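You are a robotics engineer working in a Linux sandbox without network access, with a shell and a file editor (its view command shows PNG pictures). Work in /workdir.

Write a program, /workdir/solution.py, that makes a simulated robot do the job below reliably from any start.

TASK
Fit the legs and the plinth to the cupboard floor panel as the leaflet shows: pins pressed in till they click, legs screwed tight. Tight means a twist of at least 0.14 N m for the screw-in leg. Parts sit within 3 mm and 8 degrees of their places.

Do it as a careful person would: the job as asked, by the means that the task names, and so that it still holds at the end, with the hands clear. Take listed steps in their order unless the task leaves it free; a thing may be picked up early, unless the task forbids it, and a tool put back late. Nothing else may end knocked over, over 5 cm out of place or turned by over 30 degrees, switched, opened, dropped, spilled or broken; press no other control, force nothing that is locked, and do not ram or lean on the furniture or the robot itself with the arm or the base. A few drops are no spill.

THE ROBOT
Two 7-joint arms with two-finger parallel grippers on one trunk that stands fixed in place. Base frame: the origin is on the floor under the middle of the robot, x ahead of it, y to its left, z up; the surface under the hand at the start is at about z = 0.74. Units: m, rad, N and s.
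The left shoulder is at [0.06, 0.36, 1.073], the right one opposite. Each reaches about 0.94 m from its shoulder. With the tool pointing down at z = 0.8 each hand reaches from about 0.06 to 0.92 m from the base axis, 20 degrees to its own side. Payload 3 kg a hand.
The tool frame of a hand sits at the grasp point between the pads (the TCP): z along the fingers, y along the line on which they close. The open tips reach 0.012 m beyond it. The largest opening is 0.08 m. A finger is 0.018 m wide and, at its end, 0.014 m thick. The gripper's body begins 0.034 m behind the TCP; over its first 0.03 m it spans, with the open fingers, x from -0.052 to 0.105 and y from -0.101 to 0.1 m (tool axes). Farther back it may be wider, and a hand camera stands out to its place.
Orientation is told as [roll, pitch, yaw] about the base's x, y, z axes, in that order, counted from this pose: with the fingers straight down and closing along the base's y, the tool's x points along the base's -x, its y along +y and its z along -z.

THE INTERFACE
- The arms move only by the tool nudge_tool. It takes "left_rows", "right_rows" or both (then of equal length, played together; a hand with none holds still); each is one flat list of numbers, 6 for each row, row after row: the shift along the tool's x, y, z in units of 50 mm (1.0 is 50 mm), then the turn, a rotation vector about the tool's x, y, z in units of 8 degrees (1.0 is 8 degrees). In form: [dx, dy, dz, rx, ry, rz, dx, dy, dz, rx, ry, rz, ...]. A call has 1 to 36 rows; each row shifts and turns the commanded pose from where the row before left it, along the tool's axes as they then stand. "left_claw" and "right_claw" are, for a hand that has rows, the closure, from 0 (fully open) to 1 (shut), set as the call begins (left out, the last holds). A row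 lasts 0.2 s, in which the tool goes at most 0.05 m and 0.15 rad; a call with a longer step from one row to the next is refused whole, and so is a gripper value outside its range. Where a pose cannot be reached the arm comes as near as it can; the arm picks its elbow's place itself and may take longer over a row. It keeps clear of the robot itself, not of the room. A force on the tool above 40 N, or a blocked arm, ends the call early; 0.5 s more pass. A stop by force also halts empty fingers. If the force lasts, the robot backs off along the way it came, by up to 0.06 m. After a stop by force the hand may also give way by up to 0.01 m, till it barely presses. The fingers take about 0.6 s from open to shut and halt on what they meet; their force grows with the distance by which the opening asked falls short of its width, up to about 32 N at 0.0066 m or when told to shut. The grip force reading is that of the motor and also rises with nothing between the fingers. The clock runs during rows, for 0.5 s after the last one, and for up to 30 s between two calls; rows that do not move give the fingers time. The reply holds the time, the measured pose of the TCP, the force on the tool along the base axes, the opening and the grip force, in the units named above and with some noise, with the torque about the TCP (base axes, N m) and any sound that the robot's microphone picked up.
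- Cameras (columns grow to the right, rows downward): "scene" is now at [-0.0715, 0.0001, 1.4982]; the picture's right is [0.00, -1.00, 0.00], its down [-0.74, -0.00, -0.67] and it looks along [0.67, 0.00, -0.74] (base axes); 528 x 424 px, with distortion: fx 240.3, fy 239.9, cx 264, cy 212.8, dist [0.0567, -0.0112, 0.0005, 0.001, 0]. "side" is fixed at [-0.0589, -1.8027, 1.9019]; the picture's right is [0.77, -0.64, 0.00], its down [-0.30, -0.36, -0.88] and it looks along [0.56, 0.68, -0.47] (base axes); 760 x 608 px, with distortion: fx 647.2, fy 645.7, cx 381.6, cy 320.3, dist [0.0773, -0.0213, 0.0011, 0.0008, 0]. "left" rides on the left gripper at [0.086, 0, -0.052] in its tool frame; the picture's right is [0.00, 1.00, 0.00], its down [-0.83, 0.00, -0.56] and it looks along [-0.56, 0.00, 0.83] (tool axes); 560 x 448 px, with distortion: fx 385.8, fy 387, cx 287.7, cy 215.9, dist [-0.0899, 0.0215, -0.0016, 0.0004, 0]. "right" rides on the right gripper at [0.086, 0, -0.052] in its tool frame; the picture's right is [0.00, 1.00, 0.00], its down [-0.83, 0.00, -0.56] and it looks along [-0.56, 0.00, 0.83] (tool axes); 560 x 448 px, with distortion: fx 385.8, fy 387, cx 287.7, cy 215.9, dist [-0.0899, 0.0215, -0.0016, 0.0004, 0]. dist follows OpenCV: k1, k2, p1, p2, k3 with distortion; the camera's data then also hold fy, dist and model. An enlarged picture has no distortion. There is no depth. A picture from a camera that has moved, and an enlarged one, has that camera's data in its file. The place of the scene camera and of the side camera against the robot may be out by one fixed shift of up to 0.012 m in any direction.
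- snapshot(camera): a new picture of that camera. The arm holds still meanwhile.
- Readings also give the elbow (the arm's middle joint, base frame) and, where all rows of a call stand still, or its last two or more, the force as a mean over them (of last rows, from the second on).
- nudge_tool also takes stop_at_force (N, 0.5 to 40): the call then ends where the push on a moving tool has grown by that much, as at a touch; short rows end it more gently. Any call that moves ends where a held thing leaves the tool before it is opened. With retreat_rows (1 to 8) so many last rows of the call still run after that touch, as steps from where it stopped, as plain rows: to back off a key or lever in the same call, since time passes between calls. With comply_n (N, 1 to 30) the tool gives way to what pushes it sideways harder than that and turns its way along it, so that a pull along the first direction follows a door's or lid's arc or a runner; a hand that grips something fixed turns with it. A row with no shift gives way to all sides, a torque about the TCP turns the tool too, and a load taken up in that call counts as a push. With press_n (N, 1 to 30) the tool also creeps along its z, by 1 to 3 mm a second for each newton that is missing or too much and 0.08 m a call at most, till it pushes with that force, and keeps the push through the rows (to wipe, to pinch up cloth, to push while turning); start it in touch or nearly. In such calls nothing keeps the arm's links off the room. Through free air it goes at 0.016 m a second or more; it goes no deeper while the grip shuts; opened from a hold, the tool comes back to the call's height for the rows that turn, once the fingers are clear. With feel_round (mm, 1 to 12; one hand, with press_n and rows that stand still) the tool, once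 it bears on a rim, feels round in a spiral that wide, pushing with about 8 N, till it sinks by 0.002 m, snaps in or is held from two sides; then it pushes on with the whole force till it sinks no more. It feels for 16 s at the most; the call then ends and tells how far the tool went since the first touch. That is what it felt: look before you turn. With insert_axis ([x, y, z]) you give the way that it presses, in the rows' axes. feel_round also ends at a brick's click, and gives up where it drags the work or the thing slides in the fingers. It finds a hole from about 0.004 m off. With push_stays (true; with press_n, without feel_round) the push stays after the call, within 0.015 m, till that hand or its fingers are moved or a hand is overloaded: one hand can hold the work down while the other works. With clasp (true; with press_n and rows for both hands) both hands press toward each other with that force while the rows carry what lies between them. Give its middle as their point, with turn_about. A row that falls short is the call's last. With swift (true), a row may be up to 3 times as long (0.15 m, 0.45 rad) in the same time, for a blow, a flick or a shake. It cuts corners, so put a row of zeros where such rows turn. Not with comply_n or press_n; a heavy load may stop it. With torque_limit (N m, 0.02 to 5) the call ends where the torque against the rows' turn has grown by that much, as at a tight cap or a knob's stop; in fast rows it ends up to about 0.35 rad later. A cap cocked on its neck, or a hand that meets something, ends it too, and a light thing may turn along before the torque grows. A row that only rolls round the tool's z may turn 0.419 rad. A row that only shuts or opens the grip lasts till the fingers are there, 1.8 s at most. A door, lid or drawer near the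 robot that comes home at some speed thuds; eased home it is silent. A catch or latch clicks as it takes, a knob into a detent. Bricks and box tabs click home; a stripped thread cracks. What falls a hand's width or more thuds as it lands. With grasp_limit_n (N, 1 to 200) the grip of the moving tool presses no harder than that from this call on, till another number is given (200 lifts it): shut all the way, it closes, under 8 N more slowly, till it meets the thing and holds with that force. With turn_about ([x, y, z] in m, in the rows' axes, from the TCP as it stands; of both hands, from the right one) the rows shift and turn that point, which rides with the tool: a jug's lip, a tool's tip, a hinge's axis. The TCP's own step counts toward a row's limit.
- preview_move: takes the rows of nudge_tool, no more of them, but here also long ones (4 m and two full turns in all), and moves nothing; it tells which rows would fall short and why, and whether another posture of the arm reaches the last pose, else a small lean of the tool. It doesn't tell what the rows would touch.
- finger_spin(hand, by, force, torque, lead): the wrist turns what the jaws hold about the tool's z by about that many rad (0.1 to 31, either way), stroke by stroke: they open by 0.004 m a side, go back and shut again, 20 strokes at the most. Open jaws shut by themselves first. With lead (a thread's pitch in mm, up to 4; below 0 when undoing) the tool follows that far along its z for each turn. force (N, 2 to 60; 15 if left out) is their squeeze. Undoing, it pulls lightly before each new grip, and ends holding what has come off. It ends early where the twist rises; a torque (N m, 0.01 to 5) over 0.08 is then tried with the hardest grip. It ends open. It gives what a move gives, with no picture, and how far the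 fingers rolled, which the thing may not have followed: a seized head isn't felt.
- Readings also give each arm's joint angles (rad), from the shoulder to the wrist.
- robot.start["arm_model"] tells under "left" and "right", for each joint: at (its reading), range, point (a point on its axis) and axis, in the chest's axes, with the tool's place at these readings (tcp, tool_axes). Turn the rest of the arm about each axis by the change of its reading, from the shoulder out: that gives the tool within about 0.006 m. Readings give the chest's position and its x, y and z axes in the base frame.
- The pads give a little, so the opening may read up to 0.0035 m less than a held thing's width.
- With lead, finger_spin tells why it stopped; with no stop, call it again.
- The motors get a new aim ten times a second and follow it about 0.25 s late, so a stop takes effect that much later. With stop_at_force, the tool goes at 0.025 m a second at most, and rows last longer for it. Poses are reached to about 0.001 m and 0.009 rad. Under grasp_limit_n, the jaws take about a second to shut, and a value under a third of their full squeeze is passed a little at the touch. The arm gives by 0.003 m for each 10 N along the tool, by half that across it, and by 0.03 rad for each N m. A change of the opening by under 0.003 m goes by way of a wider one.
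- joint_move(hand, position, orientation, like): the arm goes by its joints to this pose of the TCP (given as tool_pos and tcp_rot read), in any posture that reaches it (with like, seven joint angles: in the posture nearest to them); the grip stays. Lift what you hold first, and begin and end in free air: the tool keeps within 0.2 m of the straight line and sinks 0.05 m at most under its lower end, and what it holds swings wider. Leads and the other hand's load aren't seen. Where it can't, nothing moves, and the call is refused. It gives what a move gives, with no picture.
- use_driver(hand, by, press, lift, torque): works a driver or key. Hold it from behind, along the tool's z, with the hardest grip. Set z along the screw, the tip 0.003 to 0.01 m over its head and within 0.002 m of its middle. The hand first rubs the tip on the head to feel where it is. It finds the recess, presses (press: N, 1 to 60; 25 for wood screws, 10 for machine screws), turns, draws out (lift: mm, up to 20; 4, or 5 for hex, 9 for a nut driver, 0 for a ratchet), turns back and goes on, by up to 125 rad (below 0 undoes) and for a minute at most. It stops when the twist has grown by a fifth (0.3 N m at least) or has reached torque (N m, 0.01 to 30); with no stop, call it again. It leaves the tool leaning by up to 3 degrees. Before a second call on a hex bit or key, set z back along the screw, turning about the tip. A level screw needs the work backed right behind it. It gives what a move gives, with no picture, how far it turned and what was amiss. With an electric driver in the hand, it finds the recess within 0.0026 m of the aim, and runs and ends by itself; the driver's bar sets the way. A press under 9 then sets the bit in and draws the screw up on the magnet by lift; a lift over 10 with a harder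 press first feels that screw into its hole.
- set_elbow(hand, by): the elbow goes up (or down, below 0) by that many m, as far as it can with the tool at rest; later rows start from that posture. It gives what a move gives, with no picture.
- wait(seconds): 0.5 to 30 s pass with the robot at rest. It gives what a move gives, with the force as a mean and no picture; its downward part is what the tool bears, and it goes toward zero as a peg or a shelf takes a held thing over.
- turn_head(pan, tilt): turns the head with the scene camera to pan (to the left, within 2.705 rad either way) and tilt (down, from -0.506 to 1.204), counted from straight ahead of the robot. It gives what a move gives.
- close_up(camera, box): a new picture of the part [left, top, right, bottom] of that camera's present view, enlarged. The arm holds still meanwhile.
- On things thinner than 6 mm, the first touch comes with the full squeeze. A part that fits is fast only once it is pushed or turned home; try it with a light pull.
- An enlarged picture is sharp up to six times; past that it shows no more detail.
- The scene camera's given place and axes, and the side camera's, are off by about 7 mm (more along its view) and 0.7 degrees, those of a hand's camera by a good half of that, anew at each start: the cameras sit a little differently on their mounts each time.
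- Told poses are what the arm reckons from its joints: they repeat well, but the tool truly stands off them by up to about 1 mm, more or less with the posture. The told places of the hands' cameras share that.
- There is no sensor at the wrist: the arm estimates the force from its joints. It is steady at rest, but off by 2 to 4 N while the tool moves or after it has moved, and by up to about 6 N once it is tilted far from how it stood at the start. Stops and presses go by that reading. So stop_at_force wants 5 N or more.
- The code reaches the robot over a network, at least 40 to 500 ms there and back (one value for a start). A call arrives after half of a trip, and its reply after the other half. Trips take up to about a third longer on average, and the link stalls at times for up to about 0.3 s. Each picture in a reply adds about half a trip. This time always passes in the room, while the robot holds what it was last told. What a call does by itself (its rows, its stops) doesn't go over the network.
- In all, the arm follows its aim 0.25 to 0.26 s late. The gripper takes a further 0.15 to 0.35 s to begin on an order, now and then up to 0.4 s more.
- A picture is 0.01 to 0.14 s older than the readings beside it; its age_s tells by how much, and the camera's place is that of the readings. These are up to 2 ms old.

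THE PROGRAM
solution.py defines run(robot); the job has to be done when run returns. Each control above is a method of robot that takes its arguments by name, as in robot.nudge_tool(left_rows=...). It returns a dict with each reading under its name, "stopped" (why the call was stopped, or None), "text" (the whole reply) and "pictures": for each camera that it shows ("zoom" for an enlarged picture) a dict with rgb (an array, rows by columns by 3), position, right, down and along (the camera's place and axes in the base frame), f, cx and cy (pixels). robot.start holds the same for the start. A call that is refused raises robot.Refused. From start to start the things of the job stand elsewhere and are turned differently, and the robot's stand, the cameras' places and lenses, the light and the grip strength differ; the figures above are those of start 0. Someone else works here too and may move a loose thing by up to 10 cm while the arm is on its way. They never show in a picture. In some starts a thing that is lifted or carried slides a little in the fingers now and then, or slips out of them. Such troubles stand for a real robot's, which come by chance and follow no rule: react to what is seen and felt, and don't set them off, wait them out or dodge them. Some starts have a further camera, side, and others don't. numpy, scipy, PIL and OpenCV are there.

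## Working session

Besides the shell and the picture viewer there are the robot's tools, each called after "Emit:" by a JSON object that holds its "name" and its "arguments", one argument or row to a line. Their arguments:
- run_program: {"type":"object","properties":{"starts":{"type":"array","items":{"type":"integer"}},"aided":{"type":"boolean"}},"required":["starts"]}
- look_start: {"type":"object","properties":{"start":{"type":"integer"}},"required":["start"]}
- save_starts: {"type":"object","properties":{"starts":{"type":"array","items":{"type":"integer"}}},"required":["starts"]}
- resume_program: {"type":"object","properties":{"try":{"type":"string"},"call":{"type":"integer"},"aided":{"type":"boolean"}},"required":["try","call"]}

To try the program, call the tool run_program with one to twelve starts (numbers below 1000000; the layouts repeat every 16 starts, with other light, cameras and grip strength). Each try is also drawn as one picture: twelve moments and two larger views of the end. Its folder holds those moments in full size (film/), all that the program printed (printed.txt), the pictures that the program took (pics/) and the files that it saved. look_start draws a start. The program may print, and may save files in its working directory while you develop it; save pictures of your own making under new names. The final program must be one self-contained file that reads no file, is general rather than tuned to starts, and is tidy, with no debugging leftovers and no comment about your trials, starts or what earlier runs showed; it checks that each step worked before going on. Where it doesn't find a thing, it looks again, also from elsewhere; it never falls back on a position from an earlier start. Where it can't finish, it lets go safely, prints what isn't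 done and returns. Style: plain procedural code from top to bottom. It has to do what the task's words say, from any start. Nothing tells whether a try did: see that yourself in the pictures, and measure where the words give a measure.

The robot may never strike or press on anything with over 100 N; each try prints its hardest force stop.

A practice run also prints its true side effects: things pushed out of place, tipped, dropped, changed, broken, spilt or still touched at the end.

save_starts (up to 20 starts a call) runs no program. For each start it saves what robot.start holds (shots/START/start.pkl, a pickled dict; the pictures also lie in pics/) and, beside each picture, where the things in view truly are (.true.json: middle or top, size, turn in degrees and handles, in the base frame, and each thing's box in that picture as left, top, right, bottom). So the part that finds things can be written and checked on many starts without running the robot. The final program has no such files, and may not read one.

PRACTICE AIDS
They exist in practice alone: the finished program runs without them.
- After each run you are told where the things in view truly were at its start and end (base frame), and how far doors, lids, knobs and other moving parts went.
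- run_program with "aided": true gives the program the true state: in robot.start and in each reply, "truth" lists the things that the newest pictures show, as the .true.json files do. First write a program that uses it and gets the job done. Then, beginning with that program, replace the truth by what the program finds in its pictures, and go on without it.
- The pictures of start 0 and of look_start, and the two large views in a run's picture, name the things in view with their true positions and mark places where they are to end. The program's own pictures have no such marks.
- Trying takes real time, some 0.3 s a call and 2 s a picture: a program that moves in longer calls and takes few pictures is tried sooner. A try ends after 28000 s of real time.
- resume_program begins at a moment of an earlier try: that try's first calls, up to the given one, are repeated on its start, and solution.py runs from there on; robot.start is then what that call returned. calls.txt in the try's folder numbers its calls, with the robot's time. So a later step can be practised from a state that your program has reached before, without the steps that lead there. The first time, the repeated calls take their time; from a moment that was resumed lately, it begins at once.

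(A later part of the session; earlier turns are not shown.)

```bash
cd /workdir; cat src/a_head.py src/e_parts.py src/h_room.py src/k_plan.py
```

```text
"""Fit sockets, pins, ring clips, legs and the plinth to the cupboard floor panel, in the leaflet's order."""
from types import SimpleNamespace as Record

import cv2
import numpy as np
from scipy import ndimage
from scipy.spatial import ConvexHull
from scipy.spatial.transform import Rotation

MM = 0.001
DEG = np.pi / 180
HANDS = ("left", "right")
UP = np.array([0.0, 0.0, 1.0])


# ---------------------------------------------------------------- poses (4 x 4 matrices)

def pose(place=(0, 0, 0), axes=None):
    T = np.eye(4)
    T[:3, 3] = place
    if axes is not None:
        T[:3, :3] = axes
    return T


def turn(axis, angle):
    """A pose that turns about the x (0), y (1) or z (2) axis."""
    T = np.eye(4)
    i, j = (axis + 1) % 3, (axis + 2) % 3
    T[i, i] = T[j, j] = np.cos(angle)
    T[j, i] = np.sin(angle)
    T[i, j] = -T[j, i]
    return T


def step_pose(d):
    """The pose of a small step: three shifts and a rotation vector."""
    return pose(d[:3], cv2.Rodrigues(np.array(d[3:6], float))[0])


def pose_step(T):
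    return np.r_[T[:3, 3], Rotation.from_matrix(T[:3, :3]).as_rotvec()]


def inverse(T):
    return pose(-T[:3, 3] @ T[:3, :3], T[:3, :3].T)


def carry(T, points):
    return np.asarray(points) @ T[:3, :3].T + T[:3, 3]


def shifted(T, by):
    return pose(T[:3, 3] + by, T[:3, :3])


def unit(v):
    return v / np.maximum(np.linalg.norm(v, axis=-1, keepdims=True), 1e-12)


def thinned(points, most):
    return points[::len(points) // most + 1]


def angle_between(a, b):
    return float(np.arccos(np.clip(unit(a) @ unit(b), -1, 1)))


def wrapped(angle):
    return (angle + np.pi) % (2 * np.pi) - np.pi


def heading(T):
    return float(np.arctan2(T[1, 0], T[0, 0]))


def swung(T, axis, to):
    """The pose turned by the shortest way so that a direction (in its own axes) points as asked."""
    now = T[:3, :3] @ axis
    swing = step_pose(np.r_[0, 0, 0, unit(np.cross(now, to)) * angle_between(now, to)])
    return pose(T[:3, 3], (swing @ T)[:3, :3])


def upright(T):
    return swung(T, UP, UP)


# ---------------------------------------------------------------- the parts, the bench and the hand
# The bench frame lies on the panel's top, in the middle of its holes: x away from the robot, y to its left.

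def orientations(steepest, step, yaws):
    """Rotations that lean the z axis by up to that much in all directions, each with so many turns about it."""
    rings = [(lean, spread(0, 2 * np.pi, step * DEG / max(np.sin(lean), 0.01)))
             for lean in np.arange(0, steepest + 1, step) * DEG]
    return np.array([(turn(2, way) @ turn(1, lean) @ turn(2, yaw - way))[:3, :3] for lean, ways in rings
                     for way in ways for yaw in np.arange(yaws) * 2 * np.pi / yaws])


def make_kind(name, count, solids, cuts, spacing, fittings=(), **facts):
    """A kind of part. core: a ball inside it (x, y, z, radius in mm). turns: how it may lie."""
    kind, body = make_shape(solids + list(fittings), cuts, spacing, spacing), make_shape(solids, cuts, spacing, 10)
    corners = body.edges[ConvexHull(body.edges).vertices].astype(np.float32)
    vars(kind).update(facts, name=name, count=count, body=body, corners=thinned(corners, 100))
    return kind


SOCKET = make_kind(
    "socket", 4, [rod(27.8, 0, 4.3), rod(19, 4.3, 32), rod(19, 32, 33, top_radius=18), rod(7, -12, 0),
                  block(20, 46.6, -10.8, 10.8, 0, 4.3), block(17, 25.6, -4.5, 4.5, 1, 15.4)],
    [rod(13.5, 8, 33), rod(4.5, 0, 4.3, 37)], 2.0,
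    colour="dark", core=(0, 0, 16, 14), rests=(8, 36), cell=4 * MM, turns=orientations(180, 36, 9), round=False,
    entry=12 * MM, thread=0, push=14)
PIN = make_kind(
    "pin", 4, [rod(7, 0, 11.5), rod(3.85, -15.1, 0), rod(2.95, -16, -15.1, top_radius=3.85)], [], 1.0,
    colour="orange", core=(0, 0, 5.8, 3), rests=(-10, 28), cell=2.5 * MM, turns=orientations(180, 22.5, 1), round=True,
    entry=16 * MM, thread=0, push=26)
CLIP = make_kind(
    "clip", 2, [rod(23.7, 0, 13.2), block(-46, -21, -8.9, 8.9, 0, 13.2)],
    [rod(19.65, 0, 13.2), rod(4.25, 0, 13.2, -38), block(15, 30, -5.1, 5.1, 0, 13.2)], 2.0,
    colour="grey", core=(-27, 0, 6.6, 3), rests=(0, 20), cell=3 * MM, turns=orientations(25, 25, 16), round=False,
    entry=28.5 * MM, thread=0, push=8)
LEG = make_kind(
    "leg", 4, [rod(27.3, 56, 64.5), rod(27.3, 64.5, 66.5, top_radius=25.8), rod(15.9, 2, 56), rod(17.3, 0, 2),
               rod(10.5, -21.5, 0)], [rod(19.3, 66, 66.5)], 2.5,
    colour="dark", core=(0, 0, 35, 13), rests=(4, 62), cell=4 * MM, turns=orientations(180, 18, 1), round=True,
    entry=21.5 * MM, thread=12.6 * MM, push=6)
PLINTH = make_kind(
    "plinth", 1, [block(-16, 0, -147.2, 147.2, 0, 98)], [], 4.0,
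    [s for y in (105, -105) for s in (block(0, 2, y - 12, y + 12, 22, 52), block(0, 17.5, y - 7, y + 7, 22, 33),
                                      rod(3.2, 10.5, 22, 11.7, y))],
    colour="oak", core=(-8, 0, 60, 5), rests=(45, 70), cell=6 * MM, turns=orientations(0, 15, 72), round=False,
    entry=7.2 * MM, thread=0, push=14)

SOCKET_HOLES = [(x, y) for x in (61.5, -61.5) for y in (105, -105)]
PIN_HOLES = [(x, y) for x in (24.5, -24.5) for y in (105, -105)]
PANEL = make_shape([block(-136.5, 103.5, -150, 150, -18, 0)],
                   [rod(7.5, -18, 0, *at) for at in SOCKET_HOLES] + [rod(3.9, -18, 0, *at) for at in PIN_HOLES],
                   edge_spacing=6, skin_spacing=20)

# What is fixed round the panel: the three racks, the clamps and the blocks that steady the plinth.
TABLE = -18 * MM
SOCKET_RACK = block(-166.5, 38.5, 183, 340, -18, -2)
JIG = Record(cuts=[], solids=PANEL.solids + [
    SOCKET_RACK, block(-166.5, -6.5, -335, -190, -18, 8),
    block(23.5, 123.5, -290, -190, -18, -2), block(-9.5, 10.5, 141, 162, -18, 4), block(-9.5, 10.5, -162, -141, -18, 4),
    block(225, 420, -420, -151, -18, -12)
] + [block(x, x + 11, y - 12, y + 12, -18, -6) for x in (126, 157) for y in (60, -60)])
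RACK_HOLES = ([rod(8.3, -18, 8, x, y) for x in (-126.5, -18.5) for y in (218, 305)]
              + [rod(13, -18, 8, x, y) for x in (-131.5, -41.5) for y in (-218, -305)]
              + [rod(4.5, -18, 8, x, y) for x in (48.5, 98.5) for y in (-215, -265)])
WORK_AREA = block(-212, 290, -440, 372, -18, 125)
CLUTTER = block(-168, 125, -570, -388, -18, 12)
OVERHANGS = [block(40, 480, 445, 600, -18, 272), block(272, 420, -490, -100, -18, 243)]


def finger_blocks(opening):
    """Both fingers in the tool's frame."""
    o = opening / 2 / MM
    return [block(-x, x, *sorted((side * (o + inner), side * (o + outer))), z0, z1) for side in (1, -1)
            for x, inner, outer, z0, z1 in ((9, 0, 14, -7, 12), (10, 4, 20, -16, -7), (10.5, 8, 26, -36, -16))]


HAND_BODY = [block(-24, 24, -104, 104, -60, -33), block(-33, 33, -104, 104, -100, -60),
             block(-54, 0, -25, 25, -100, -42), block(58, 107, -21, 21, -85, -33), block(28, 97, -12, 12, -125, -68)]
WRIST = [rod(50, -130, -85), rod(72, -260, -130)]
BODY_CLOUD = np.vstack([make_shape(HAND_BODY, skin_spacing=10).skin, make_shape(WRIST, skin_spacing=17).skin])
FINGER_CLOUD = make_shape(finger_blocks(0)[:3], skin_spacing=4.7).skin

# The forearm's underside: balls, placed from the wrist toward the elbow and toward the arm's inner side.
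FOREARM = np.array([(0, -5), (0, 40), (0, 80), (70, 0), (70, 75), (150, 0), (150, 60), (230, 0)]) * MM
BALL = 58 * MM * np.array([(turn(2, way) @ turn(1, lean))[:3, 2] for lean, count in ((2.85, 4), (2.35, 10), (1.7, 12))
                           for way in spread(0, 2 * np.pi, 2 * np.pi / count)])


def finger_cloud(opening):
    finger = FINGER_CLOUD + [0, opening / 2, 0]
    return np.vstack([finger, finger * [1, -1, 1]])


def hand_cloud(opening):
    return np.vstack([finger_cloud(opening), BODY_CLOUD])


def hand_shape(opening):
    return Record(solids=finger_blocks(opening) + HAND_BODY + WRIST, cuts=[], middle=np.zeros(3), radius=0.25)


# ---------------------------------------------------------------- height maps of the bench

CELL = 1.5 * MM
MAP_CORNER = np.array([-330, -570]) * MM
MAP_POINTS = MAP_CORNER + CELL * np.stack(np.meshgrid(np.arange(580), np.arange(760), indexing="ij"), -1)


def cells(points):
    i = np.clip((points[..., :2] - MAP_CORNER) / CELL + 0.5, 0, np.array(MAP_POINTS.shape[:2]) - 1).astype(np.int32)
    return i[..., 0] * MAP_POINTS.shape[1] + i[..., 1]


def widened(heights, by):
    side = 2 * int(round(by / CELL)) + 1
    brush = cv2.getStructuringElement(cv2.MORPH_ELLIPSE if side > 3 else cv2.MORPH_RECT, (side, side))
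    return cv2.dilate(heights, brush)


def footprint(s):
    return solid_gap(s, np.dstack([MAP_POINTS, np.full(MAP_POINTS.shape[:2], (s.lo[2] + s.hi[2]) / 2)])) < 0


JIG_HEIGHTS = np.max([np.where(footprint(s), s.hi[2], TABLE) for s in JIG.solids], axis=0).astype(np.float32)
HOLLOW = np.any([footprint(s) for s in PANEL.cuts + RACK_HOLES], axis=0)


def fixed_heights(far_edge):
    """The table, the jig, the clutter and the leaflets' stands: one leans away from the parts, two toward them."""
    x, y = MAP_POINTS[..., 0], MAP_POINTS[..., 1]
    beyond = np.max([x - far_edge, -0.5 - y, np.minimum(y - 0.41, x - 0.04), np.minimum(x - 0.235, -0.15 - y)], axis=0)
    slopes = TABLE + np.clip(beyond / np.tan(25 * DEG), 0, 0.29)
    blocks = [np.where(footprint(s), s.hi[2], TABLE) for s in OVERHANGS + [CLUTTER]]
    return np.max([JIG_HEIGHTS, slopes] + blocks, axis=0).astype(np.float32)


def bedrock(things):
    """The heights under which no part can lie: the jig with its holes, and the plinth."""
    solid = Record(ground=np.where(HOLLOW, np.float32(TABLE), JIG_HEIGHTS))
    return -widened(-heights_with(solid, [t for t in things if t.kind is PLINTH]), 3 * CELL)


def table_edge(views):
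    """For each column of the map, where the bare table ends at the foot of the leaflet."""
    plane = np.dstack([MAP_POINTS, np.full(MAP_POINTS.shape[:2], TABLE)])
    green = sum(in_frame(v, uv) * sample(colour_mask(v.tones / v.arm.white, "green"), uv)
                for v, uv in ((v, project(v, plane)) for v in views))
    bare = ndimage.binary_opening(green > 0, iterations=3)
    return np.maximum(ndimage.median_filter((bare * MAP_POINTS[..., 0]).max(axis=0), 61), 0.255)


def heights_with(world, things):
    """The height map with these things on it."""
    heights = world.ground.copy()
    for t in things:
        points = carry(t.pose, t.kind.skin)
        np.maximum.at(heights.reshape(-1), cells(points), points[:, 2])
    return -widened(-widened(heights, 2 * CELL), 2 * CELL)


def sunk(heights, poses, cloud):
    """For each pose of a point cloud: how deep it reaches into the map (below 0: it is clear by that much)."""
    points = (cloud @ poses[:, :3, :3].transpose(0, 2, 1) + poses[:, None, :3, 3]).astype(np.float32)
    return (heights.take(cells(points)) - points[..., 2]).max(axis=1)


# ---------------------------------------------------------------- grasps, and the choice of the next move

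AZIMUTHS = np.arange(36) * 10 * DEG
SLACK = 7 * MM
STANDOFF = 45 * MM
MIRROR = np.array([1, -1, 1])
FLIP = np.array([[1], [1], [-1], [1]])


def back(by):
    return pose([0, 0, -by])


def holds(kind, tool, width):
    """Whether both pads, and nothing else of the hand, meet the part, and the hand can get there."""
    skin = carry(inverse(tool), kind.skin)
    skin = skin[np.linalg.norm(skin, axis=1) < 0.12]
    pinched = skin[(abs(skin[:, 0]) < 8 * MM) & (abs(skin[:, 2] - 1.5 * MM) < 8.5 * MM), 1]
    if len(pinched) < 4 or min(pinched.max(), -pinched.min()) < width / 2 - 1.2 * MM:
        return False
    skin = skin[::3]
    return shape_gap(hand_shape(width), skin).min() > -0.8 * MM and \
        shape_gap(hand_shape(width + SLACK), np.vstack([skin + UP * k * 8 * MM for k in range(4)])).min() > 1.5 * MM


def make_grasps(kind, grips):
    """A table of grasps, in rows of 36 azimuths, as poses of the tool in the part's frame.

    A grip names a point and a width (mm), tilts about the closing line (degrees), insets (mm, the first is the best),
    a cost, and up to which tilt the part can be fitted from it; None if it serves to pass the part to the other hand.
    The plinth may also be tipped as the fingers close.
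    """
    rows = []
    for point, width, tilts, insets, cost, fitting in grips:
        for tilt in tilts:
            for rank, inset in enumerate(insets):
                tools = [pose(np.array(point) * MM) @ turn(2, a) @ turn(1, tilt * DEG) @ DOWNWARD @ back(inset * MM)
                         for a in AZIMUTHS]
                valid = np.resize([holds(kind, T, width * MM) for T in (tools[:1] if kind.round else tools)], 36)
                askew = min(abs(tilt) % 90, -abs(tilt) % 90) / (45 if kind is PLINTH else 20)
                unseen = 0.3 * (np.cos(AZIMUTHS - np.pi * (kind is SOCKET)) < 0.3) * (kind in (SOCKET, CLIP))
                for tip in (0, -8, 8, -15, 15) if kind is PLINTH else (0,):
                    edge = pose([-16 * MM * (tip < 0), 0, 0])
                    costs = np.where(valid, cost + askew + 0.5 * rank + unseen + abs(tip) / 5, np.inf)
                    rows += [(T, edge @ turn(1, tip * DEG) @ inverse(edge) @ T, width * MM,
                              width * MM + SLACK + abs(tip) * 3.6 * MM, c, fitting is not None and abs(tilt) <= fitting,
                              fitting is None and not 0 < tilt < 120)
                             for T, c in zip(tools, costs) if valid.any()]
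    names = ("tool", "approach", "width", "opening", "cost", "fits", "passes")
    return Record(**{name: np.array(column) for name, column in zip(names, zip(*rows))})


def grasp_tables():
    near, across = (0, 15, -15, 23, -23, 30, -30, 38, -38, 45, -45), (-105, -90, -75, 75, 90, 105)
    steep, below = near + (60, -60, 75, -75, 90, -90), range(120, 241, 30)
    around = steep + tuple(range(105, 256, 15))
    return {kind.name: make_grasps(kind, grips) for kind, grips in (
        (SOCKET, [((0, 0, 26), 38, steep, (2, 7), 0, 30),
                  ((0, 0, 2), 55.6, below, (4,), 1, None), ((0, 0, -3), 55.6, across, (2,), 1, None)]),
        (PIN, [((0, 0, 8), 13.9, around, (5.5, 8, 10, 11.5), 0, 30), ((0, 0, -11), 7.6, around, (6.5, 8.5), 0.3, None)]
         + [((0, 0, z), 13.9, across, (7, 9), 0.5, -1) for z in (3, -1, -4)]),
        (CLIP, [((0, 0, 6.6), 47.4, near, (7.5, 10, 12.5), 0, 30), ((-36, 0, 6.6), 17.8, near, (7.5, 10, 12.5), 1, 30),
                ((-11.4, 0, 6.6), 69.2, near, (7.5, 10, 12.5), 1.5, -1)]),
        (LEG, [((0, 0, 61.3), 54.6, steep, (0.7, 5), 0, 0), ((0, 0, 22), 31.8, across, (2,), 0.5, None),
               ((0, 0, -11), 21, below, (2,), 1, None)]),
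        (PLINTH, [((-8, 0, 89), 16, range(-40, 41, 10), (0,), 0, 40)]))}


def make_room(world, without):
    """Height maps for planning, with a bit for each cell's owner: first all that is fixed, then each loose part."""
    others = [t for t in world.things if t is not without]
    loose, bare = [t for t in others if not t.fitted], Record(ground=np.full_like(world.ground, TABLE))
< truncated lines 325-357 >
...sen], openings[chosen]))
        chosen, cost = chosen[cost < np.inf], cost[cost < np.inf]
    for k, arm in enumerate(world.arms if len(chosen) else []):
        across = (2 * k - 1) * carry(arm.bench, tools[chosen, :3, 3])[:, 1]
        ease, forearm = postures(arm, tools[chosen])
        closeness, met = crowding(room, forearm - np.float32(8 * MM * UP))
        blockers[k, chosen] |= met
        costs[k, chosen] = np.where((ease > 0) & (across < 0.27), cost + closeness + 0.7 * lean[chosen]
                                    + 4 * np.maximum(0.25 - ease, 0) + 3 * np.maximum(across + 0.1, 0), np.inf)
    return costs, blockers


def named(room, bits):
    return [t for k, t in enumerate(room.loose) if bits >> k & 1]


def clearing_cost(room, bits):
    return sum((7 if t.kind is PLINTH else 5) * (bits >> k & 1) for k, t in enumerate(room.loose))


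def misgivings(world, tools):
    """A cost for tool poses that are like one at which a grasp or a fit has failed."""
    return sum(3.0 * (np.linalg.norm(tools[:, :3, 3] - T[:3, 3], axis=1) < 20 * MM)
               * (np.minimum(tools[:, :3, 2] @ T[:3, 2], abs(tools[:, :3, 1] @ T[:3, 1])) > np.cos(22 * DEG))
               for T in world.failed)


def goal_costs(world, room, kind, goal):
    """For each arm and grasp: the cost of fitting the part, the parts in the way, and the turn of a round part."""
    grasps = world.grasps[kind.name]
    usable = grasps.fits & (grasps.cost < np.inf)
    costs, blockers = pose_costs(world, room, goal @ grasps.tool, grasps.width + SLACK, usable)
    blockers = blockers | crowding(room, carry(goal, kind.skin[::3])[None])[1]
    if kind.thread:
        blockers[:] = np.bitwise_or.reduce(blockers[costs < np.inf])
    eyes = (goal @ grasps.tool @ world.arms[0].lens)[:, None, :3, 3]
    sight = goal[:3, 3] + np.linspace(0.15, 0.5, 8)[:, None] * (eyes - goal[:3, 3])
    unseen = (room.fixed.take(cells(sight)) > sight[..., 2]).any(axis=1) * (kind is PIN)
    costs = costs + clearing_cost(room, blockers) + 2.5 * unseen + misgivings(world, goal @ grasps.tool)
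    used = asked = np.tile(np.arange(len(grasps.cost)), (2, 1))
    if kind.round:
        used = (costs.reshape(2, -1, 36).argmin(axis=2) + asked[:, ::36]).repeat(36, axis=1)
    return Record(goal=goal, cost=np.take_along_axis(costs, used, axis=1), turn=(used - asked) * 10 * DEG,
                  blockers=np.take_along_axis(blockers, used, axis=1))


def headroom(stands):
    """The heights that parked parts must stay under: within the work area, and clear of the arms at these stands."""
    depths = np.where(footprint(WORK_AREA), np.float32(-1), np.float32(1))
    for arm, tool in stands:
        forearm = postures(arm, tool[None])[1][0]
        points = np.vstack([hand_points(tool[None], np.array([0.06]))[0], forearm - 10 * MM * UP])
        np.maximum.at(depths.reshape(-1), cells(points), -points[:, 2])
    return -widened(depths, 19 * MM)


def free_spots(world, room, kind, attitude):
    """Poses on a grid from which the part, taken about its middle in that attitude, would rest on something level."""
    level = np.where(HOLLOW | footprint(CLUTTER), np.float32(-1), world.ground)
    skin = carry(attitude, kind.skin - kind.middle * [1, 1, 0])
    foot = skin[(skin[:, 2] < skin[:, 2].min() + 1 * MM) & (np.linalg.norm(skin[:, :2], axis=1) < 70 * MM)]
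    spots = np.stack(np.meshgrid(np.arange(-160, 250, 20), np.arange(-340, 330, 20), 0), -1).reshape(-1, 3) * MM
    spots[:, 2] = level.take(cells(spots)) - skin[:, 2].min()
    poses = np.tile([turn(2, yaw) for yaw in AZIMUTHS[::3]], (len(spots), 1, 1))
    poses[:, :3, 3] = spots.repeat(12, axis=0)
    poses = poses[(poses[:, 2, 3] > -0.1) & (sunk(widened(-level, 8 * MM), poses * FLIP, thinned(foot, 30)) < 1.5 * MM)]
    return poses[sunk(widened(room.heights, 8 * MM), poses, thinned(skin, 150)) < 0.5 * MM]


def intrusion(clouds, place):
    """From 0 to 1: how far each cloud reaches into the room that a hand needs at a place; more, for a tall part."""
    berth = np.where(clouds[..., 2].max(axis=1) > 48 * MM, 115 * MM, 50 * MM)
    return np.maximum(1 - np.linalg.norm(clouds[..., :2] - place[:2], axis=2).min(axis=1) / berth, 0)


def parkings(world, room, thing, attitude, blocked):
    """Poses in which the part would rest in that attitude, out of the way of the blocked routes; the best first."""
    kind, poses = thing.kind, free_spots(world, room, thing.kind, attitude)
    centred = attitude @ pose(-kind.middle * [1, 1, 0])
    edges = carry(centred, thinned(kind.edges, 150))
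    poses = poses[sunk(-headroom([route.stands[0] for route in blocked]), poses * FLIP, edges) < 0]
    places = poses[:, :3, 3]
    clouds = carry(centred, thinned(kind.skin, 150)[::4]) @ poses[:, :3, :3].transpose(0, 2, 1) + places[:, None]
    needed = [np.array(at) * MM for at in SOCKET_HOLES + PIN_HOLES] + [centre_of(route.thing) for route in blocked]
    cost = 2 * np.linalg.norm(places - centre_of(thing), axis=1) + 30 * sum(intrusion(clouds, p) for p in needed)
    cost += 15 * (sunk(-headroom([route.stands[1] for route in blocked]), poses * FLIP, edges) > 0)
    cost += 2 * (kind is not PLINTH) * (solid_gap(SOCKET_RACK, places * [1, 1, 0] - 10 * MM * UP) < 0)
    cost += 20 * np.maximum(carry(world.arms[0].bench, places)[:, 0] - 0.73, 0)
    for other in map(centre_of, room.loose):
        cost += 4 * intrusion(clouds, other) + 2 * (np.linalg.norm(places[:, :2] - other[:2], axis=1) < 80 * MM)
    for tried in thing.spots if blocked else []:
        cost += 30 * (np.linalg.norm(places[:, :2] - tried[:2], axis=1) < 30 * MM)
    order = np.argsort(cost)
    best = np.r_[order[:240], order[240:1800:7]]
    return Record(poses=pose(0.8 * MM * UP) @ poses[best] @ centred, cost=cost[best])


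def spot_costs(world, room, spots, tool, width):
    """For each arm and spot, what it costs to hold the part there with that grasp."""
    count = len(spots.poses)
    costs, blockers = pose_costs(world, room, spots.poses @ tool, np.full(count, width + SLACK), np.ones(count, bool))
    return np.where(blockers, np.inf, costs)


def best_parking(world, room, spots, k, tool, width):
    """The cost and the pose of the best of the spots for that arm with that grasp."""
    costs = spots.cost + spot_costs(world, room, spots, tool, width)[k]
    return (costs.min(), spots.poses[costs.argmin()]) if (costs < np.inf).any() else (np.inf, None)


def hands_apart(first, first_width, second, second_width):
    """Whether one hand can take over from the other: the second comes in, shuts, and the first backs off."""
    between = [inverse(first @ back(a * MM)) @ second @ back(b * MM)
               for a, b in ((0, 0), (0, 12), (0, 35), (12, 0), (35, 0))]
    cloud = np.vstack([hand_cloud(second_width + 2 * SLACK), finger_cloud(second_width)])
    return all(shape_gap(hand_shape(first_width + slack), carry(T, cloud)).min() > 2.4 * MM
               for T in between for slack in (0, 2 * SLACK))


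def meeting_pose(world, room, left, right):
    """Where in the air the part is handed over, given the left and the right hand's grasps; or None."""
    across, down = unit(right[:3, 2] - left[:3, 2]), right[:3, 2] + left[:3, 2] + 0.01 * left[:3, 0]
    ahead = unit(np.cross(down, across))
    ways = [(height + 0.08 * (abs(roll) + abs(swing)), pose([-0.03, 0, height]) @ turn(0, swing) @ turn(1, roll)
             @ pose(axes=[ahead, across, np.cross(ahead, across)])) for height in (0.08, 0.13, 0.2)
            for roll in AZIMUTHS[::3] - np.pi for swing in (0, 0.4, -0.4)]
    poses = np.array([T for _, T in sorted(ways, key=lambda w: w[0])])
    good = np.ones(len(poses), bool)
    for arm, grasp in zip(world.arms, (left, right)):
        for tools in (poses @ grasp, poses @ grasp @ back(0.1)):
            good &= (ease_of(arm, tools, room.roomy) > 0.15) & (sunk(room.roomy, tools, hand_cloud(0.08)) < -15 * MM)
    return poses[good.argmax()] if good.any() else None


def cheapest(costs, count, per_row):
    """Arms and grasps with the lowest costs, no more than so many from one row of the table."""
    chosen = []
    for k, n in zip(*np.unravel_index(np.argsort(costs, axis=None), costs.shape)):
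        if costs[k, n] == np.inf or len(chosen) == count:
            break
        if sum(k == j and n // 36 == m // 36 for j, m in chosen) < per_row:
            chosen.append((k, n))
    return chosen


def settled(thing):
    """The part's pose for planning: a round part's frame is turned so that its y axis is level."""
    T = upright(thing.pose) if thing.pose[2, 2] > np.cos(2.5 * DEG) else thing.pose
    return T @ turn(2, np.arctan2(T[2, 1], T[2, 0]) if T[2, 2] < 0.9999 else -heading(T)) if thing.kind.round else T


def offer(plan, cost, k, n, target, goal=None, bits=0, meeting=None, second=None):
    """Note a route: arm k takes the part with grasp n and brings it to the target, or passes it to a second grasp."""
    if cost < np.inf:
        j, m = (k, n) if second is None else (1 - k, second)
        arms, grasps = plan.world.arms, plan.grasps
        stands = (arms[k], plan.start @ grasps.approach[n]), (arms[j], target @ grasps.tool[m])
        plan.found.append(Record(cost=cost, thing=plan.thing, start=plan.start, arm=arms[k], grasp=n, target=target,
                                 goal=goal, meeting=meeting, second=second, stands=stands,
                                 blockers=named(plan.room, plan.in_way[k, n] | bits)))
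        plan.limit = min(plan.limit, cost)


def offer_standing(plan, spots):
    """Routes onto a spot where the part stands, and can be taken again in a way that suits a goal."""
    world, room, grasps, picks = plan.world, plan.room, plan.grasps, plan.picks
    if plan.ends:
        fitting = grasps.cost + np.min([end.cost for end in plan.ends], axis=0)
        onward = [spot_costs(world, room, spots, grasps.tool[m], grasps.width[m])[k] + fitting[k, m]
                  for k in (0, 1) for m in np.argsort(fitting[k], kind="stable")[:36:12]]
        spots.cost += np.clip(np.min(onward, axis=0) - fitting.min(), 0, 9) if fitting.min() < np.inf else np.inf
    steep = -grasps.tool[:, 2, 2] > np.cos(62 * DEG)
    for k, n in cheapest(np.where(steep, picks + grasps.tool[:, 2, 2], np.inf), 6, 1):
        if picks[k, n] + 3 + plan.again < plan.limit:
            cost, spot = best_parking(world, room, spots, k, grasps.tool[n], grasps.width[n])
            offer(plan, picks[k, n] + 3 + plan.again + cost, k, n, spot)


def offer_passing(plan, spots):
    """Routes by way of the other hand, to a goal or else onto one of the spots."""
    world, room, grasps, picks = plan.world, plan.room, plan.grasps, plan.picks
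    for k, n in cheapest(np.where(grasps.passes, picks, np.inf), 6, 2):
        if picks[k, n] + 4 + plan.rest_of_way >= plan.limit:
            continue
        fitting = np.min([end.cost[1 - k] for end in plan.ends] or [np.where(grasps.fits, 0, np.inf)], axis=0)
        m = next((m for _, m in cheapest((grasps.cost + fitting)[None], 110, 36)[::2]
                  if hands_apart(grasps.tool[n], grasps.width[n], grasps.tool[m], grasps.width[m])), None)
        meeting = None if m is None else meeting_pose(world, room, *grasps.tool[[m, n] if k else [n, m]])
        if meeting is None:
            continue
        passed = picks[k, n] + 4 + grasps.cost[m]
        if plan.ends:
            end = min(plan.ends, key=lambda e: e.cost[1 - k, m])
            offer(plan, passed + end.cost[1 - k, m], k, n, end.goal @ turn(2, end.turn[1 - k, m]),
                  end.goal, end.blockers[1 - k, m], meeting, m)
        else:
            cost, spot = best_parking(world, room, spots, 1 - k, grasps.tool[m], grasps.width[m])
            offer(plan, passed + cost, k, n, spot, None, 0, meeting, m)


def offer_lying(plan, spots):
    """Routes onto a spot where the part lies as before, with room for a grasp from which it can be passed."""
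    world, room, grasps, picks = plan.world, plan.room, plan.grasps, plan.picks
    m = np.where(grasps.passes, grasps.cost + 5 * (plan.start @ grasps.tool)[:, 2, 2], np.inf).argmin()
    onward = spot_costs(world, room, spots, grasps.tool[m] @ back(2 * MM), grasps.width[m])
    spots.cost += np.minimum(onward.min(axis=0), 9)
    for k, n in cheapest(picks, 4, 1):
        cost, spot = best_parking(world, room, spots, k, grasps.tool[n], grasps.width[n])
        offer(plan, picks[k, n] + 9 + plan.again + cost, k, n, spot)


def routes(world, thing, goals, blocked, limit):
    """Ways, cheaper than the limit, that take the part to one of the goals or onto a spot from which it is easier."""
    kind, grasps, room, start = thing.kind, world.grasps[thing.kind.name], make_room(world, thing), settled(thing)
    picks, in_way = pose_costs(world, room, start @ grasps.approach, grasps.opening, grasps.cost < np.inf)
    picks = picks + grasps.cost + clearing_cost(room, in_way) + misgivings(world, start @ grasps.approach)
    ends = [goal_costs(world, room, kind, goal) for goal in goals]
    rest_of_way = min([end.cost.min() for end in ends], default=0)
    plan = Record(world=world, thing=thing, grasps=grasps, room=room, start=start, picks=picks, in_way=in_way,
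                  ends=ends, rest_of_way=rest_of_way, again=4 * len(thing.spots) + rest_of_way, limit=limit, found=[])
    for end in ends:
        for k, n in cheapest(picks + end.cost, 1, 1):
            target = end.goal @ turn(2, end.turn[k, n])
            offer(plan, picks[k, n] + end.cost[k, n], k, n, target, end.goal, end.blockers[k, n])
    if picks.min() + 3 + rest_of_way < plan.limit:
        standing = parkings(world, room, thing, np.eye(4), blocked)
        offer_standing(plan, standing)
        if start[2, 2] < 0.7 and kind not in (CLIP, PLINTH):
            offer_passing(plan, standing)
            if picks.min() + 9 + plan.again < plan.limit:
                offer_lying(plan, parkings(world, room, thing, pose(axes=start[:3, :3]), blocked))
    return plan.found


def next_route(world, things, goals, blocked=()):
    """The cheapest move for one of these parts, or else the move that takes something out of its way."""
    best = None
    for thing in sorted(things, key=lambda t: -t.pose[2, 2]):
        best = min(routes(world, thing, goals, blocked, best.cost if best else np.inf) + [best] * bool(best),
                   key=lambda r: r.cost, default=None)
    if best and best.blockers:
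        blocked = list(blocked) + [best]
        return next_route(world, [t for t in best.blockers if all(t is not r.thing for r in blocked)], [], blocked)
    return best


KINDS = (SOCKET, PIN, CLIP, LEG, PLINTH)
GOALS = [(SOCKET, [pose([x * MM, y * MM, 0.7 * MM]) @ turn(2, np.pi * (x > 0)) for x, y in SOCKET_HOLES]),
         (PIN, [pose([x * MM, y * MM, 4.7 * MM]) for x, y in PIN_HOLES]),
         (CLIP, [pose([x * MM, y * MM, 5.5 * MM]) for x, y in SOCKET_HOLES if x < 0]),
         (LEG, [pose([x * MM, y * MM, 34.2 * MM]) for x, y in SOCKET_HOLES]),
         (PLINTH, [pose([-111.3 * MM, 0, 0])])]
```

```bash
cd /workdir; cat src/l_hand.py
```

```text
# ---------------------------------------------------------------- taking, passing and putting down

def other_arm(world, arm):
    return world.arms[arm is world.arms[0]]


def close_view(arm, kind, T):
    return picture(arm, carry(T, kind.middle), 2 * kind.radius + 30 * MM)


def both_views(world, arm, kind, T):
    """A close view of the part, and what the other hand's camera shows if it has come to help."""
    helper = other_arm(world, arm)
    return [close_view(arm, kind, T)] + ([] if helper.resting else [picture(helper)])


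def measure_grip(world, arm, pivot=1):
    """See how the part sits in the fingers; it may have slid along the pads or turned between them.

    One view tells little about depth, so it has to show a slide clearly. pivot: the turn (degrees) that is likely.
    """
    thing = arm.held
    views, tool = both_views(world, arm, thing.kind, thing.pose), tool_of(arm)
    best, grade = refit(world, thing, thing.pose, views, tool @ back(-8 * MM), (0.7, 0.7, 0.7, 0.3, pivot, 1),
                        (4, 2.5, 1.5, 1, 0.7)[pivot < 5:])
    slides = [(0, 0, 0), (0, 6, 0), (5, 0, 0), (-5, 0, 0), (0, 0, 15), (0, 0, -15)][:1 if grade > 0.7 else 6]
    fits = [refit(world, thing, tool @ pose([x * MM, 0, z * MM]) @ turn(1, tilt * DEG) @ arm.grip, views, tool,
                  (5, 0.7, 5, 0.5, 10, 5), (8, 6, 4, 2.5, 1.5, 1, 0.7)) for x, z, tilt in slides]
    best, grade = best_fit([(best, grade)] + fits, 0.07 * (len(views) == 1))
    if grade > 0.45:
        thing.pose, arm.grip = best, inverse(tool) @ best
    return grade > 0.45


def check_grip(world, arm):
    if not measure_grip(world, arm):
        raise Setback("the %s isn't seen properly in the %s hand" % (arm.held.kind.name, arm.hand))


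def close_in(world, arm, thing, T, n):
    """From the standoff, go in with grasp number n and shut the fingers on the part."""
    grasps = world.grasps[thing.kind.name]
    target = T @ grasps.approach[n]
    settle(arm, target @ back(STANDOFF))
    for short, step in ((8 * MM, 0.01), (0, 0.005)):
        move(arm, [target @ back(short)], step, stop_at_force=9)
        if pose_gap(tool_of(arm), target @ back(short))[0] > 2.5 * MM:
            break
    else:
        stay(arm, opening=0)
        if -3.5 * MM < arm.opening - grasps.width[n] < 2 * MM:
            offset = pose_step(inverse(tool_of(arm)) @ target) * [1, 0, 1, 0, 1, 1]
            arm.held, arm.width, arm.grip = thing, arm.opening, step_pose(offset) @ inverse(grasps.tool[n])
            return
        stay(arm, opening=grasps.opening[n])
    world.failed.append(target)
    move(arm, [target @ back(STANDOFF)], 0.015)
    raise Setback("the %s hand got no hold of a %s" % (arm.hand, thing.kind.name))


def pick_up(world, route):
    arm, thing, n, T = route.arm, route.thing, route.grasp, route.start
    kind, grasps = thing.kind, world.grasps[thing.kind.name]
    standoff = grasps.approach[n] @ back(STANDOFF)
    travel(world, arm, shifted(T @ standoff, 0.07 * UP), grasps.opening[n])
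    views = [picture(arm)]
    review(world, views)
    if world.trails:
        raise Setback("something has been moved")
    T = confirm(world, thing, T, views)
    glide(arm, [T @ standoff], 0.02, stop_at_force=12)
    thing.origin = T = confirm(world, thing, T, views + [close_view(arm, kind, T)])
    try:
        close_in(world, arm, thing, T, n)
    except Setback:
        forget(world, thing)
        raise
    here = aim_of(arm)
    out = UP if T[2, 2] > 0.995 or kind is PLINTH else -here[:3, 2]
    reply = move(arm, [shifted(here, 32 * MM * out)], 0.008, stop_at_force=16)
    if reply["stopped"]:
        world.failed.append(here)
        move(arm, [here], 0.008, stop_at_force=10)
        let_go(arm)
        forget(world, thing)
        raise Setback("a %s doesn't come free" % kind.name)
    glide(arm, [shifted(here, 32 * MM * out + 30 * MM * UP)], 0.02)
    check_grip(world, arm)


def draw_back(arm):
    clear = aim_of(arm) @ back(STANDOFF)
    if move(arm, [clear, clear], 0.012)["stopped"]:
        glide(arm, [clear], 0.012)
    correct_aim(arm)


def let_go(arm, slack=SLACK):
    """Open the fingers a little and draw them back."""
    arm.held = None
    stay(arm, 2, min(arm.width + slack + 1 * MM, 0.08))
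    draw_back(arm)


def hand_over(world, route):
    """Pass the part to the other hand, which takes it in a better way."""
    giver, taker, thing = route.arm, other_arm(world, route.arm), route.thing
    grasps, m = world.grasps[thing.kind.name], route.second
    travel(world, giver, route.meeting @ inverse(giver.grip))
    check_grip(world, giver)
    T, views = thing.pose, []
    travel(world, taker, T @ grasps.tool[m] @ back(0.1), grasps.width[m] + 2 * SLACK)
    for distance in (0.08, STANDOFF):
        glide(taker, [T @ grasps.tool[m] @ back(distance)], 0.02)
        views.append(close_view(taker, thing.kind, T))
        T, grade = refit(world, thing, T, views, T, (2, 2, 2, 1.5, 1.5, 1.5))
    stay(giver)
    if grade < 0.45:
        raise Setback("the %s hand doesn't see the %s that it is to take" % (taker.hand, thing.kind.name))
    close_in(world, taker, thing, T, m)
    let_go(giver, 2 * SLACK)
    glide(giver, [aim_of(giver) @ back(0.055)], 0.03)
    rest(world, giver)
    check_grip(world, taker)
    return taker


def unload(arm, idle, way=UP):
    """Ease off till the hand barely presses; idle is the force that is read in free air."""
    for _ in range(3):
        if arm.force[2] - idle[2] > 4:
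            move(arm, [shifted(aim_of(arm), (arm.force[2] - idle[2] - 2) / 1.9 * MM * way)])
    correct_aim(arm)


def set_down(world, arm, spot):
    thing = arm.held
    travel(world, arm, shifted(spot, 16 * MM * UP) @ inverse(arm.grip))
    deeper = 3.3 * MM if measure_grip(world, arm) else 10 * MM
    settle(arm, shifted(spot, 8 * MM * UP) @ inverse(arm.grip))
    idle = arm.force
    move(arm, [shifted(spot, -deeper * UP) @ inverse(arm.grip)], 0.003, stop_at_force=5)
    unload(arm, idle)
    thing.spots.append(carry(spot, thing.kind.middle))
    let_go(arm)
    confirm(world, thing, spot, [close_view(arm, thing.kind, spot)])


def lay_aside(world, arm):
    """Put the held part down on a free spot: standing if the grip allows it, else as it lay."""
    room = make_room(world, arm.held)
    for attitude in (np.eye(4), pose(axes=arm.held.origin[:3, :3])):
        spots = parkings(world, room, arm.held, attitude, ())
        spot = best_parking(world, room, spots, HANDS.index(arm.hand), inverse(arm.grip), arm.width)[1]
        if spot is not None:
            return set_down(world, arm, spot)
    set_down(world, arm, arm.held.origin)


# ---------------------------------------------------------------- fitting the parts

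TIGHT = 0.25


def seated(kind, T, goal):
    distance, angle = mismatch(kind, T, goal)
    return distance < 2.3 * MM and abs(T[2, 3] - goal[2, 3]) < 2 * MM and angle < 6 * DEG


def socket_under(world, place, views, pinned):
    """The socket at a place, with its pose brought up to date; till it is pinned it may have been turned."""
    socket = min((t for t in world.things if t.kind is SOCKET and t.fitted), key=lambda t: pose_gap(t.pose, place)[0])
    starts = [socket.goal] if pinned else [socket.pose @ turn(2, twist * DEG) for twist in (0, 9, -9, 18, -18, 27, -27)]
    fits = [refit(world, socket, T, views, T, (1, 1, 0.2, 0.3, 0.3, 0.1 if pinned else 2)) for T in starts]
    T, grade = best_fit(fits, 0.04)
    socket.pose = T if grade > 0.5 else starts[0]
    if not pinned and not seated(SOCKET, socket.pose, socket.goal):
        socket.fitted = False
        raise Setback("a socket has turned out of its place")
    return socket


def line_up(world, arm, target):
    """Hold the part over its place and look at both. Gives the target as its mouth lies, and as its seat lies."""
    kind, helper = arm.held.kind, other_arm(world, arm)
    above = shifted(target, (kind.entry + min(0.8 * kind.radius, 40 * MM)) * UP)
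    travel(world, arm, above @ inverse(arm.grip))
    if kind is PLINTH:
        side = 1 if helper.hand == "left" else -1
        try:
            look(world, [helper], carry(above, [0, 0.13 * side, 0.02]), 0.28, -135 * DEG * side, 43 * DEG)
        except Setback:
            rest(world, helper)
    check_grip(world, arm)
    if kind in (SOCKET, PLINTH):
        return target, target
    socket = socket_under(world, target, [picture(arm, target[:3, 3], 0.12)], kind is not PIN)
    off = (socket.pose[:3, 3] - socket.goal[:3, 3]) * [1, 1, 0]
    twist = heading(socket.pose) - heading(socket.goal)
    mouth = shifted(socket.goal, off) @ turn(2, twist) @ inverse(socket.goal) @ target
    return mouth, shifted(mouth, target[:3, 3] + off - mouth[:3, 3])


def rise(arm, target):
    """How high the held part is over its seat."""
    return arm.held.pose[2, 3] - target[2, 3]


def yielding(arm):
    """The way in which the arm gives under a push from below: up, and a little outward."""
    return UP + 0.3 * unit((arm.tool[:3, 3] - arm.points[0]) * [1, 1, 0])


def press(arm, force, **options):
    """Push down with that force; gives the reply's text."""
    way = -UP if "feel_round" in options else -unit(yielding(arm))
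    return stay(arm, 3, press_n=force, insert_axis=(way @ arm.tool[:3, :3]).tolist(), **options)["text"]


def insert(world, arm, target, aside):
    """Lower the part into its place, feeling for the hole if it bears on the rim. Gives "clicked", "in" or None.

    aside: how far to aim off along the camera's line of sight, in which the pictures are the least sure.
    """
    kind = arm.held.kind
    mouth, target = (shifted(T, aside * unit(tool_of(arm)[:3, 0] * [1, 1, 0])) for T in line_up(world, arm, target))
    settle(arm, shifted(mouth, (kind.entry + 5 * MM) * UP) @ inverse(arm.grip))
    idle, seat, entered = arm.force, shifted(target, kind.thread * UP), (kind.entry - 2 * MM) * UP
    stops = [shifted(mouth, entered), shifted(target, entered), shifted(seat, -3 * MM * UP)]
    heard = move(arm, [T @ inverse(arm.grip) for T in stops], 0.004, stop_at_force=7)["text"]
    ceiling = np.inf
    if 5.5 * MM < rise(arm, seat) < (kind.entry - kind.thread - 4 * MM):
        heard += press(arm, 10)
    while 5.5 * MM < rise(arm, seat) < ceiling and "snap" not in heard:
        ceiling = rise(arm, seat) - 3 * MM
        heard += press(arm, 14, feel_round=2.5)
    if rise(arm, seat) < 5.5 * MM or "snap" in heard:
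        heard += press(arm, kind.push)
    height = rise(arm, seat)
    unload(arm, idle, yielding(arm))
    if kind is PIN and "snap" not in heard and measure_grip(world, arm, pivot=10):
        height = rise(arm, seat)
    if "snap" in heard or height < (5.5 if kind is PIN else 2) * MM:
        return "clicked" if "snap" in heard else "in"
    move(arm, [shifted(aim_of(arm), (kind.entry + 8 * MM - rise(arm, target)) * UP)], 0.008, stop_at_force=20)


def press_home(arm, target):
    """Push on a pin with the shut fingertips; tells whether it clicked."""
    axes = aim_of(arm)[:3, :3]
    over = pose(carry(target, (PIN.hi[2] + 9 * MM) * UP), axes) @ back(12 * MM)
    glide(arm, [shifted(over, 25 * MM * UP), over], 0.012, opening=0)
    heard = move(arm, [shifted(over, -5 * MM * UP)], 0.003, stop_at_force=6)["text"] + press(arm, 30) + press(arm, 30)
    glide(arm, [over, over @ back(30 * MM)], 0.012)
    glide(arm, [aim_of(arm)] * 3, opening=0.03)
    return "snap" in heard


def slide_home(world, arm, target):
    """Slide the plinth lengthwise into its place; the clips that hold it turn on their sockets."""
    for _ in range(3):
        views = both_views(world, arm, PLINTH, target)
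        T, grade = refit(world, arm.held, target, views, target, (1.5, 4, 0.4, 0.2, 0.3, 1))
        off = target[1, 3] - T[1, 3]
        if grade < 0.5 or abs(off) < 0.7 * MM:
            return
        move(arm, [shifted(aim_of(arm), [0, off, 0])] * 2, 0.002, stop_at_force=10)


def screw_tight(world, arm, target):
    """Turn the leg till the twist has risen and the leg is seen to sit down on its socket."""
    leg, arm.held = arm.held, None
    for _ in range(4):
        grasp = pose(carry(leg.pose, [0, 0, 62 * MM]), swung(tool_of(arm), UP, -UP)[:3, :3])
        distance, angle = pose_gap(grasp, tool_of(arm))
        if angle > 1.5 * DEG or distance > 1.5 * MM:
            stay(arm, opening=0.07)
            settle(arm, grasp)
        reply = take_readings(arm, arm.robot.finger_spin(hand=arm.hand, by=31, force=20, torque=TIGHT, lead=4))
        arm.aim, views = arm.tool, [close_view(arm, LEG, leg.pose)]
        starts = [shifted(target, z * MM * UP) for z in (0, 4, 8, 12)]
        seen, grade = best_fit([refit(world, leg, T, views, target, (0.6, 0.6, 3, 0.3, 0.3, 5)) for T in starts], 0.06)
        if grade < 0.35:
            return False
        leg.pose = shifted(target, (seen[2, 3] - target[2, 3]) * UP)
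        if "torque asked for" in reply["text"] and seated(LEG, seen, target):
            return True
    return False


def check_seat(world, arm, thing, target):
    """See that a part sits in its place, from more sides if it doesn't show well."""
    views = both_views(world, arm, thing.kind, target)
    glide(arm, [shifted(aim_of(arm), 0.06 * UP)])
    views.append(picture(arm))
    for yaw in (-150, -30, 90, None):
        thing.pose, grade = refit(world, thing, target, views, target, (1.5, 1.5, 1, 0.5, 0.5, 3), (2.5, 1.5, 1, 0.7))
        if grade > 0.55 and seated(thing.kind, thing.pose, thing.goal):
            return
        if yaw is not None:
            views += look(world, [arm], centre_of(thing), 0.18 + thing.kind.radius, yaw * DEG, 30 * DEG)
    forget(world, thing)
    raise Setback("a %s doesn't sit right" % thing.kind.name)


def fit(world, arm, route):
    """Put the held part into its place and see that it sits there."""
    thing, target, outcome = route.thing, route.target, None
    for aside in (-0.4 * MM * (thing.kind is PIN), -1.5 * MM, 1.5 * MM):
        outcome = outcome or insert(world, arm, target, aside)
    if not outcome:
        world.failed.append(target @ inverse(arm.grip))
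        raise Setback("a %s doesn't go into its place" % thing.kind.name)
    if thing.kind is PLINTH:
        slide_home(world, arm, target)
    thing.goal = route.goal
    thing.fitted = screw_tight(world, arm, target) if thing.kind is LEG else outcome == "clicked"
    let_go(arm, 2 * SLACK if thing.kind is LEG else SLACK)
    if thing.kind is PIN and not thing.fitted:
        thing.fitted = press_home(arm, target)
    if thing.fitted:
        thing.pose = target
    elif thing.kind is LEG:
        confirm(world, thing, thing.pose, [close_view(arm, LEG, thing.pose)])
        print("Not done: a leg is in its socket but didn't come tight")
    else:
        check_seat(world, arm, thing, target)
    thing.fitted = True


# ---------------------------------------------------------------- the job

def open_goals(world, goals):
    return [goal for goal in goals if not any(t.fitted and t.goal is goal for t in world.things)]


def recover(world):
    """After a setback: empty the hands with care, and look for what has gone astray."""
    for arm in sorted(world.arms, key=lambda a: a.held is not None):
        take_readings(arm, world.robot.wait(seconds=0.5))
        if slipped(arm):
            forget(world, arm.held, dropped=True)
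            arm.held = None
        if arm.held:
            lay_aside(world, arm)
        elif not arm.resting:
            arm.aim = arm.tool
            draw_back(arm)
    search(world)


def advance(world, kind, goals):
    """One move toward the step of the leaflet that is due."""
    route = next_route(world, [t for t in world.things if t.kind is kind and not t.fitted], goals)
    if route is None:
        return False
    pick_up(world, route)
    arm = route.arm if route.meeting is None else hand_over(world, route)
    if route.goal is None:
        set_down(world, arm, route.target)
    else:
        fit(world, arm, route)
    return True


def set_up(world):
    """Find the panel, the true places of the cameras, and the parts."""
    find_bench(world)
    views = survey(world)
    for arm in world.arms:
        if calibrate(arm, [v for v in views if v.arm is arm]) < 0.45:
            raise Setback("the panel's edges aren't seen clearly")
    world.ground = fixed_heights(table_edge(views))
    take_stock(world, views)
    world.ready = True


def assemble(world):
    """Work through the leaflet move by move, till all is done or nothing helps any more."""
    setbacks, surveys = 0, 0
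    for _ in range(80):
        due = [(kind, open_goals(world, goals)) for kind, goals in GOALS if open_goals(world, goals)]
        if not due or setbacks > 5 or surveys > 2:
            return
        try:
            if setbacks:
                recover(world)
            if not world.ready:
                set_up(world)
            if not advance(world, *due[0]):
                surveys += 1
                views = survey(world, surveys * 40 * DEG)
                world.ghosts += [t for t in world.things if not t.fitted]
                world.things = [t for t in world.things if t.fitted]
                take_stock(world, views)
            setbacks = 0
        except (Setback, world.robot.Refused) as setback:
            print("Setback:", setback)
            setbacks += 1


def withdraw(world, arm):
    """Leave on the bench what the hand still holds, and put the hand away."""
    try:
        if arm.held:
            lay_aside(world, arm)
    except (Setback, world.robot.Refused):
        if arm.held:
            move(arm, [shifted(aim_of(arm), -0.35 * UP)], 0.01, stop_at_force=6)
            let_go(arm)
    try:
        rest(world, arm)
    except (Setback, world.robot.Refused) as setback:
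        print("Setback:", setback)


def run(robot):
    world = Record(robot=robot, arms=[make_arm(robot, hand) for hand in HANDS], ready=False, things=[], trails=[],
                   ghosts=[], missed=[], failed=[], ground=fixed_heights(0.255), grasps=grasp_tables())
    assemble(world)
    for arm in world.arms:
        withdraw(world, arm)
    for kind, goals in GOALS:
        if open_goals(world, goals):
            print("Not done: %d x %s" % (len(open_goals(world, goals)), kind.name))
```

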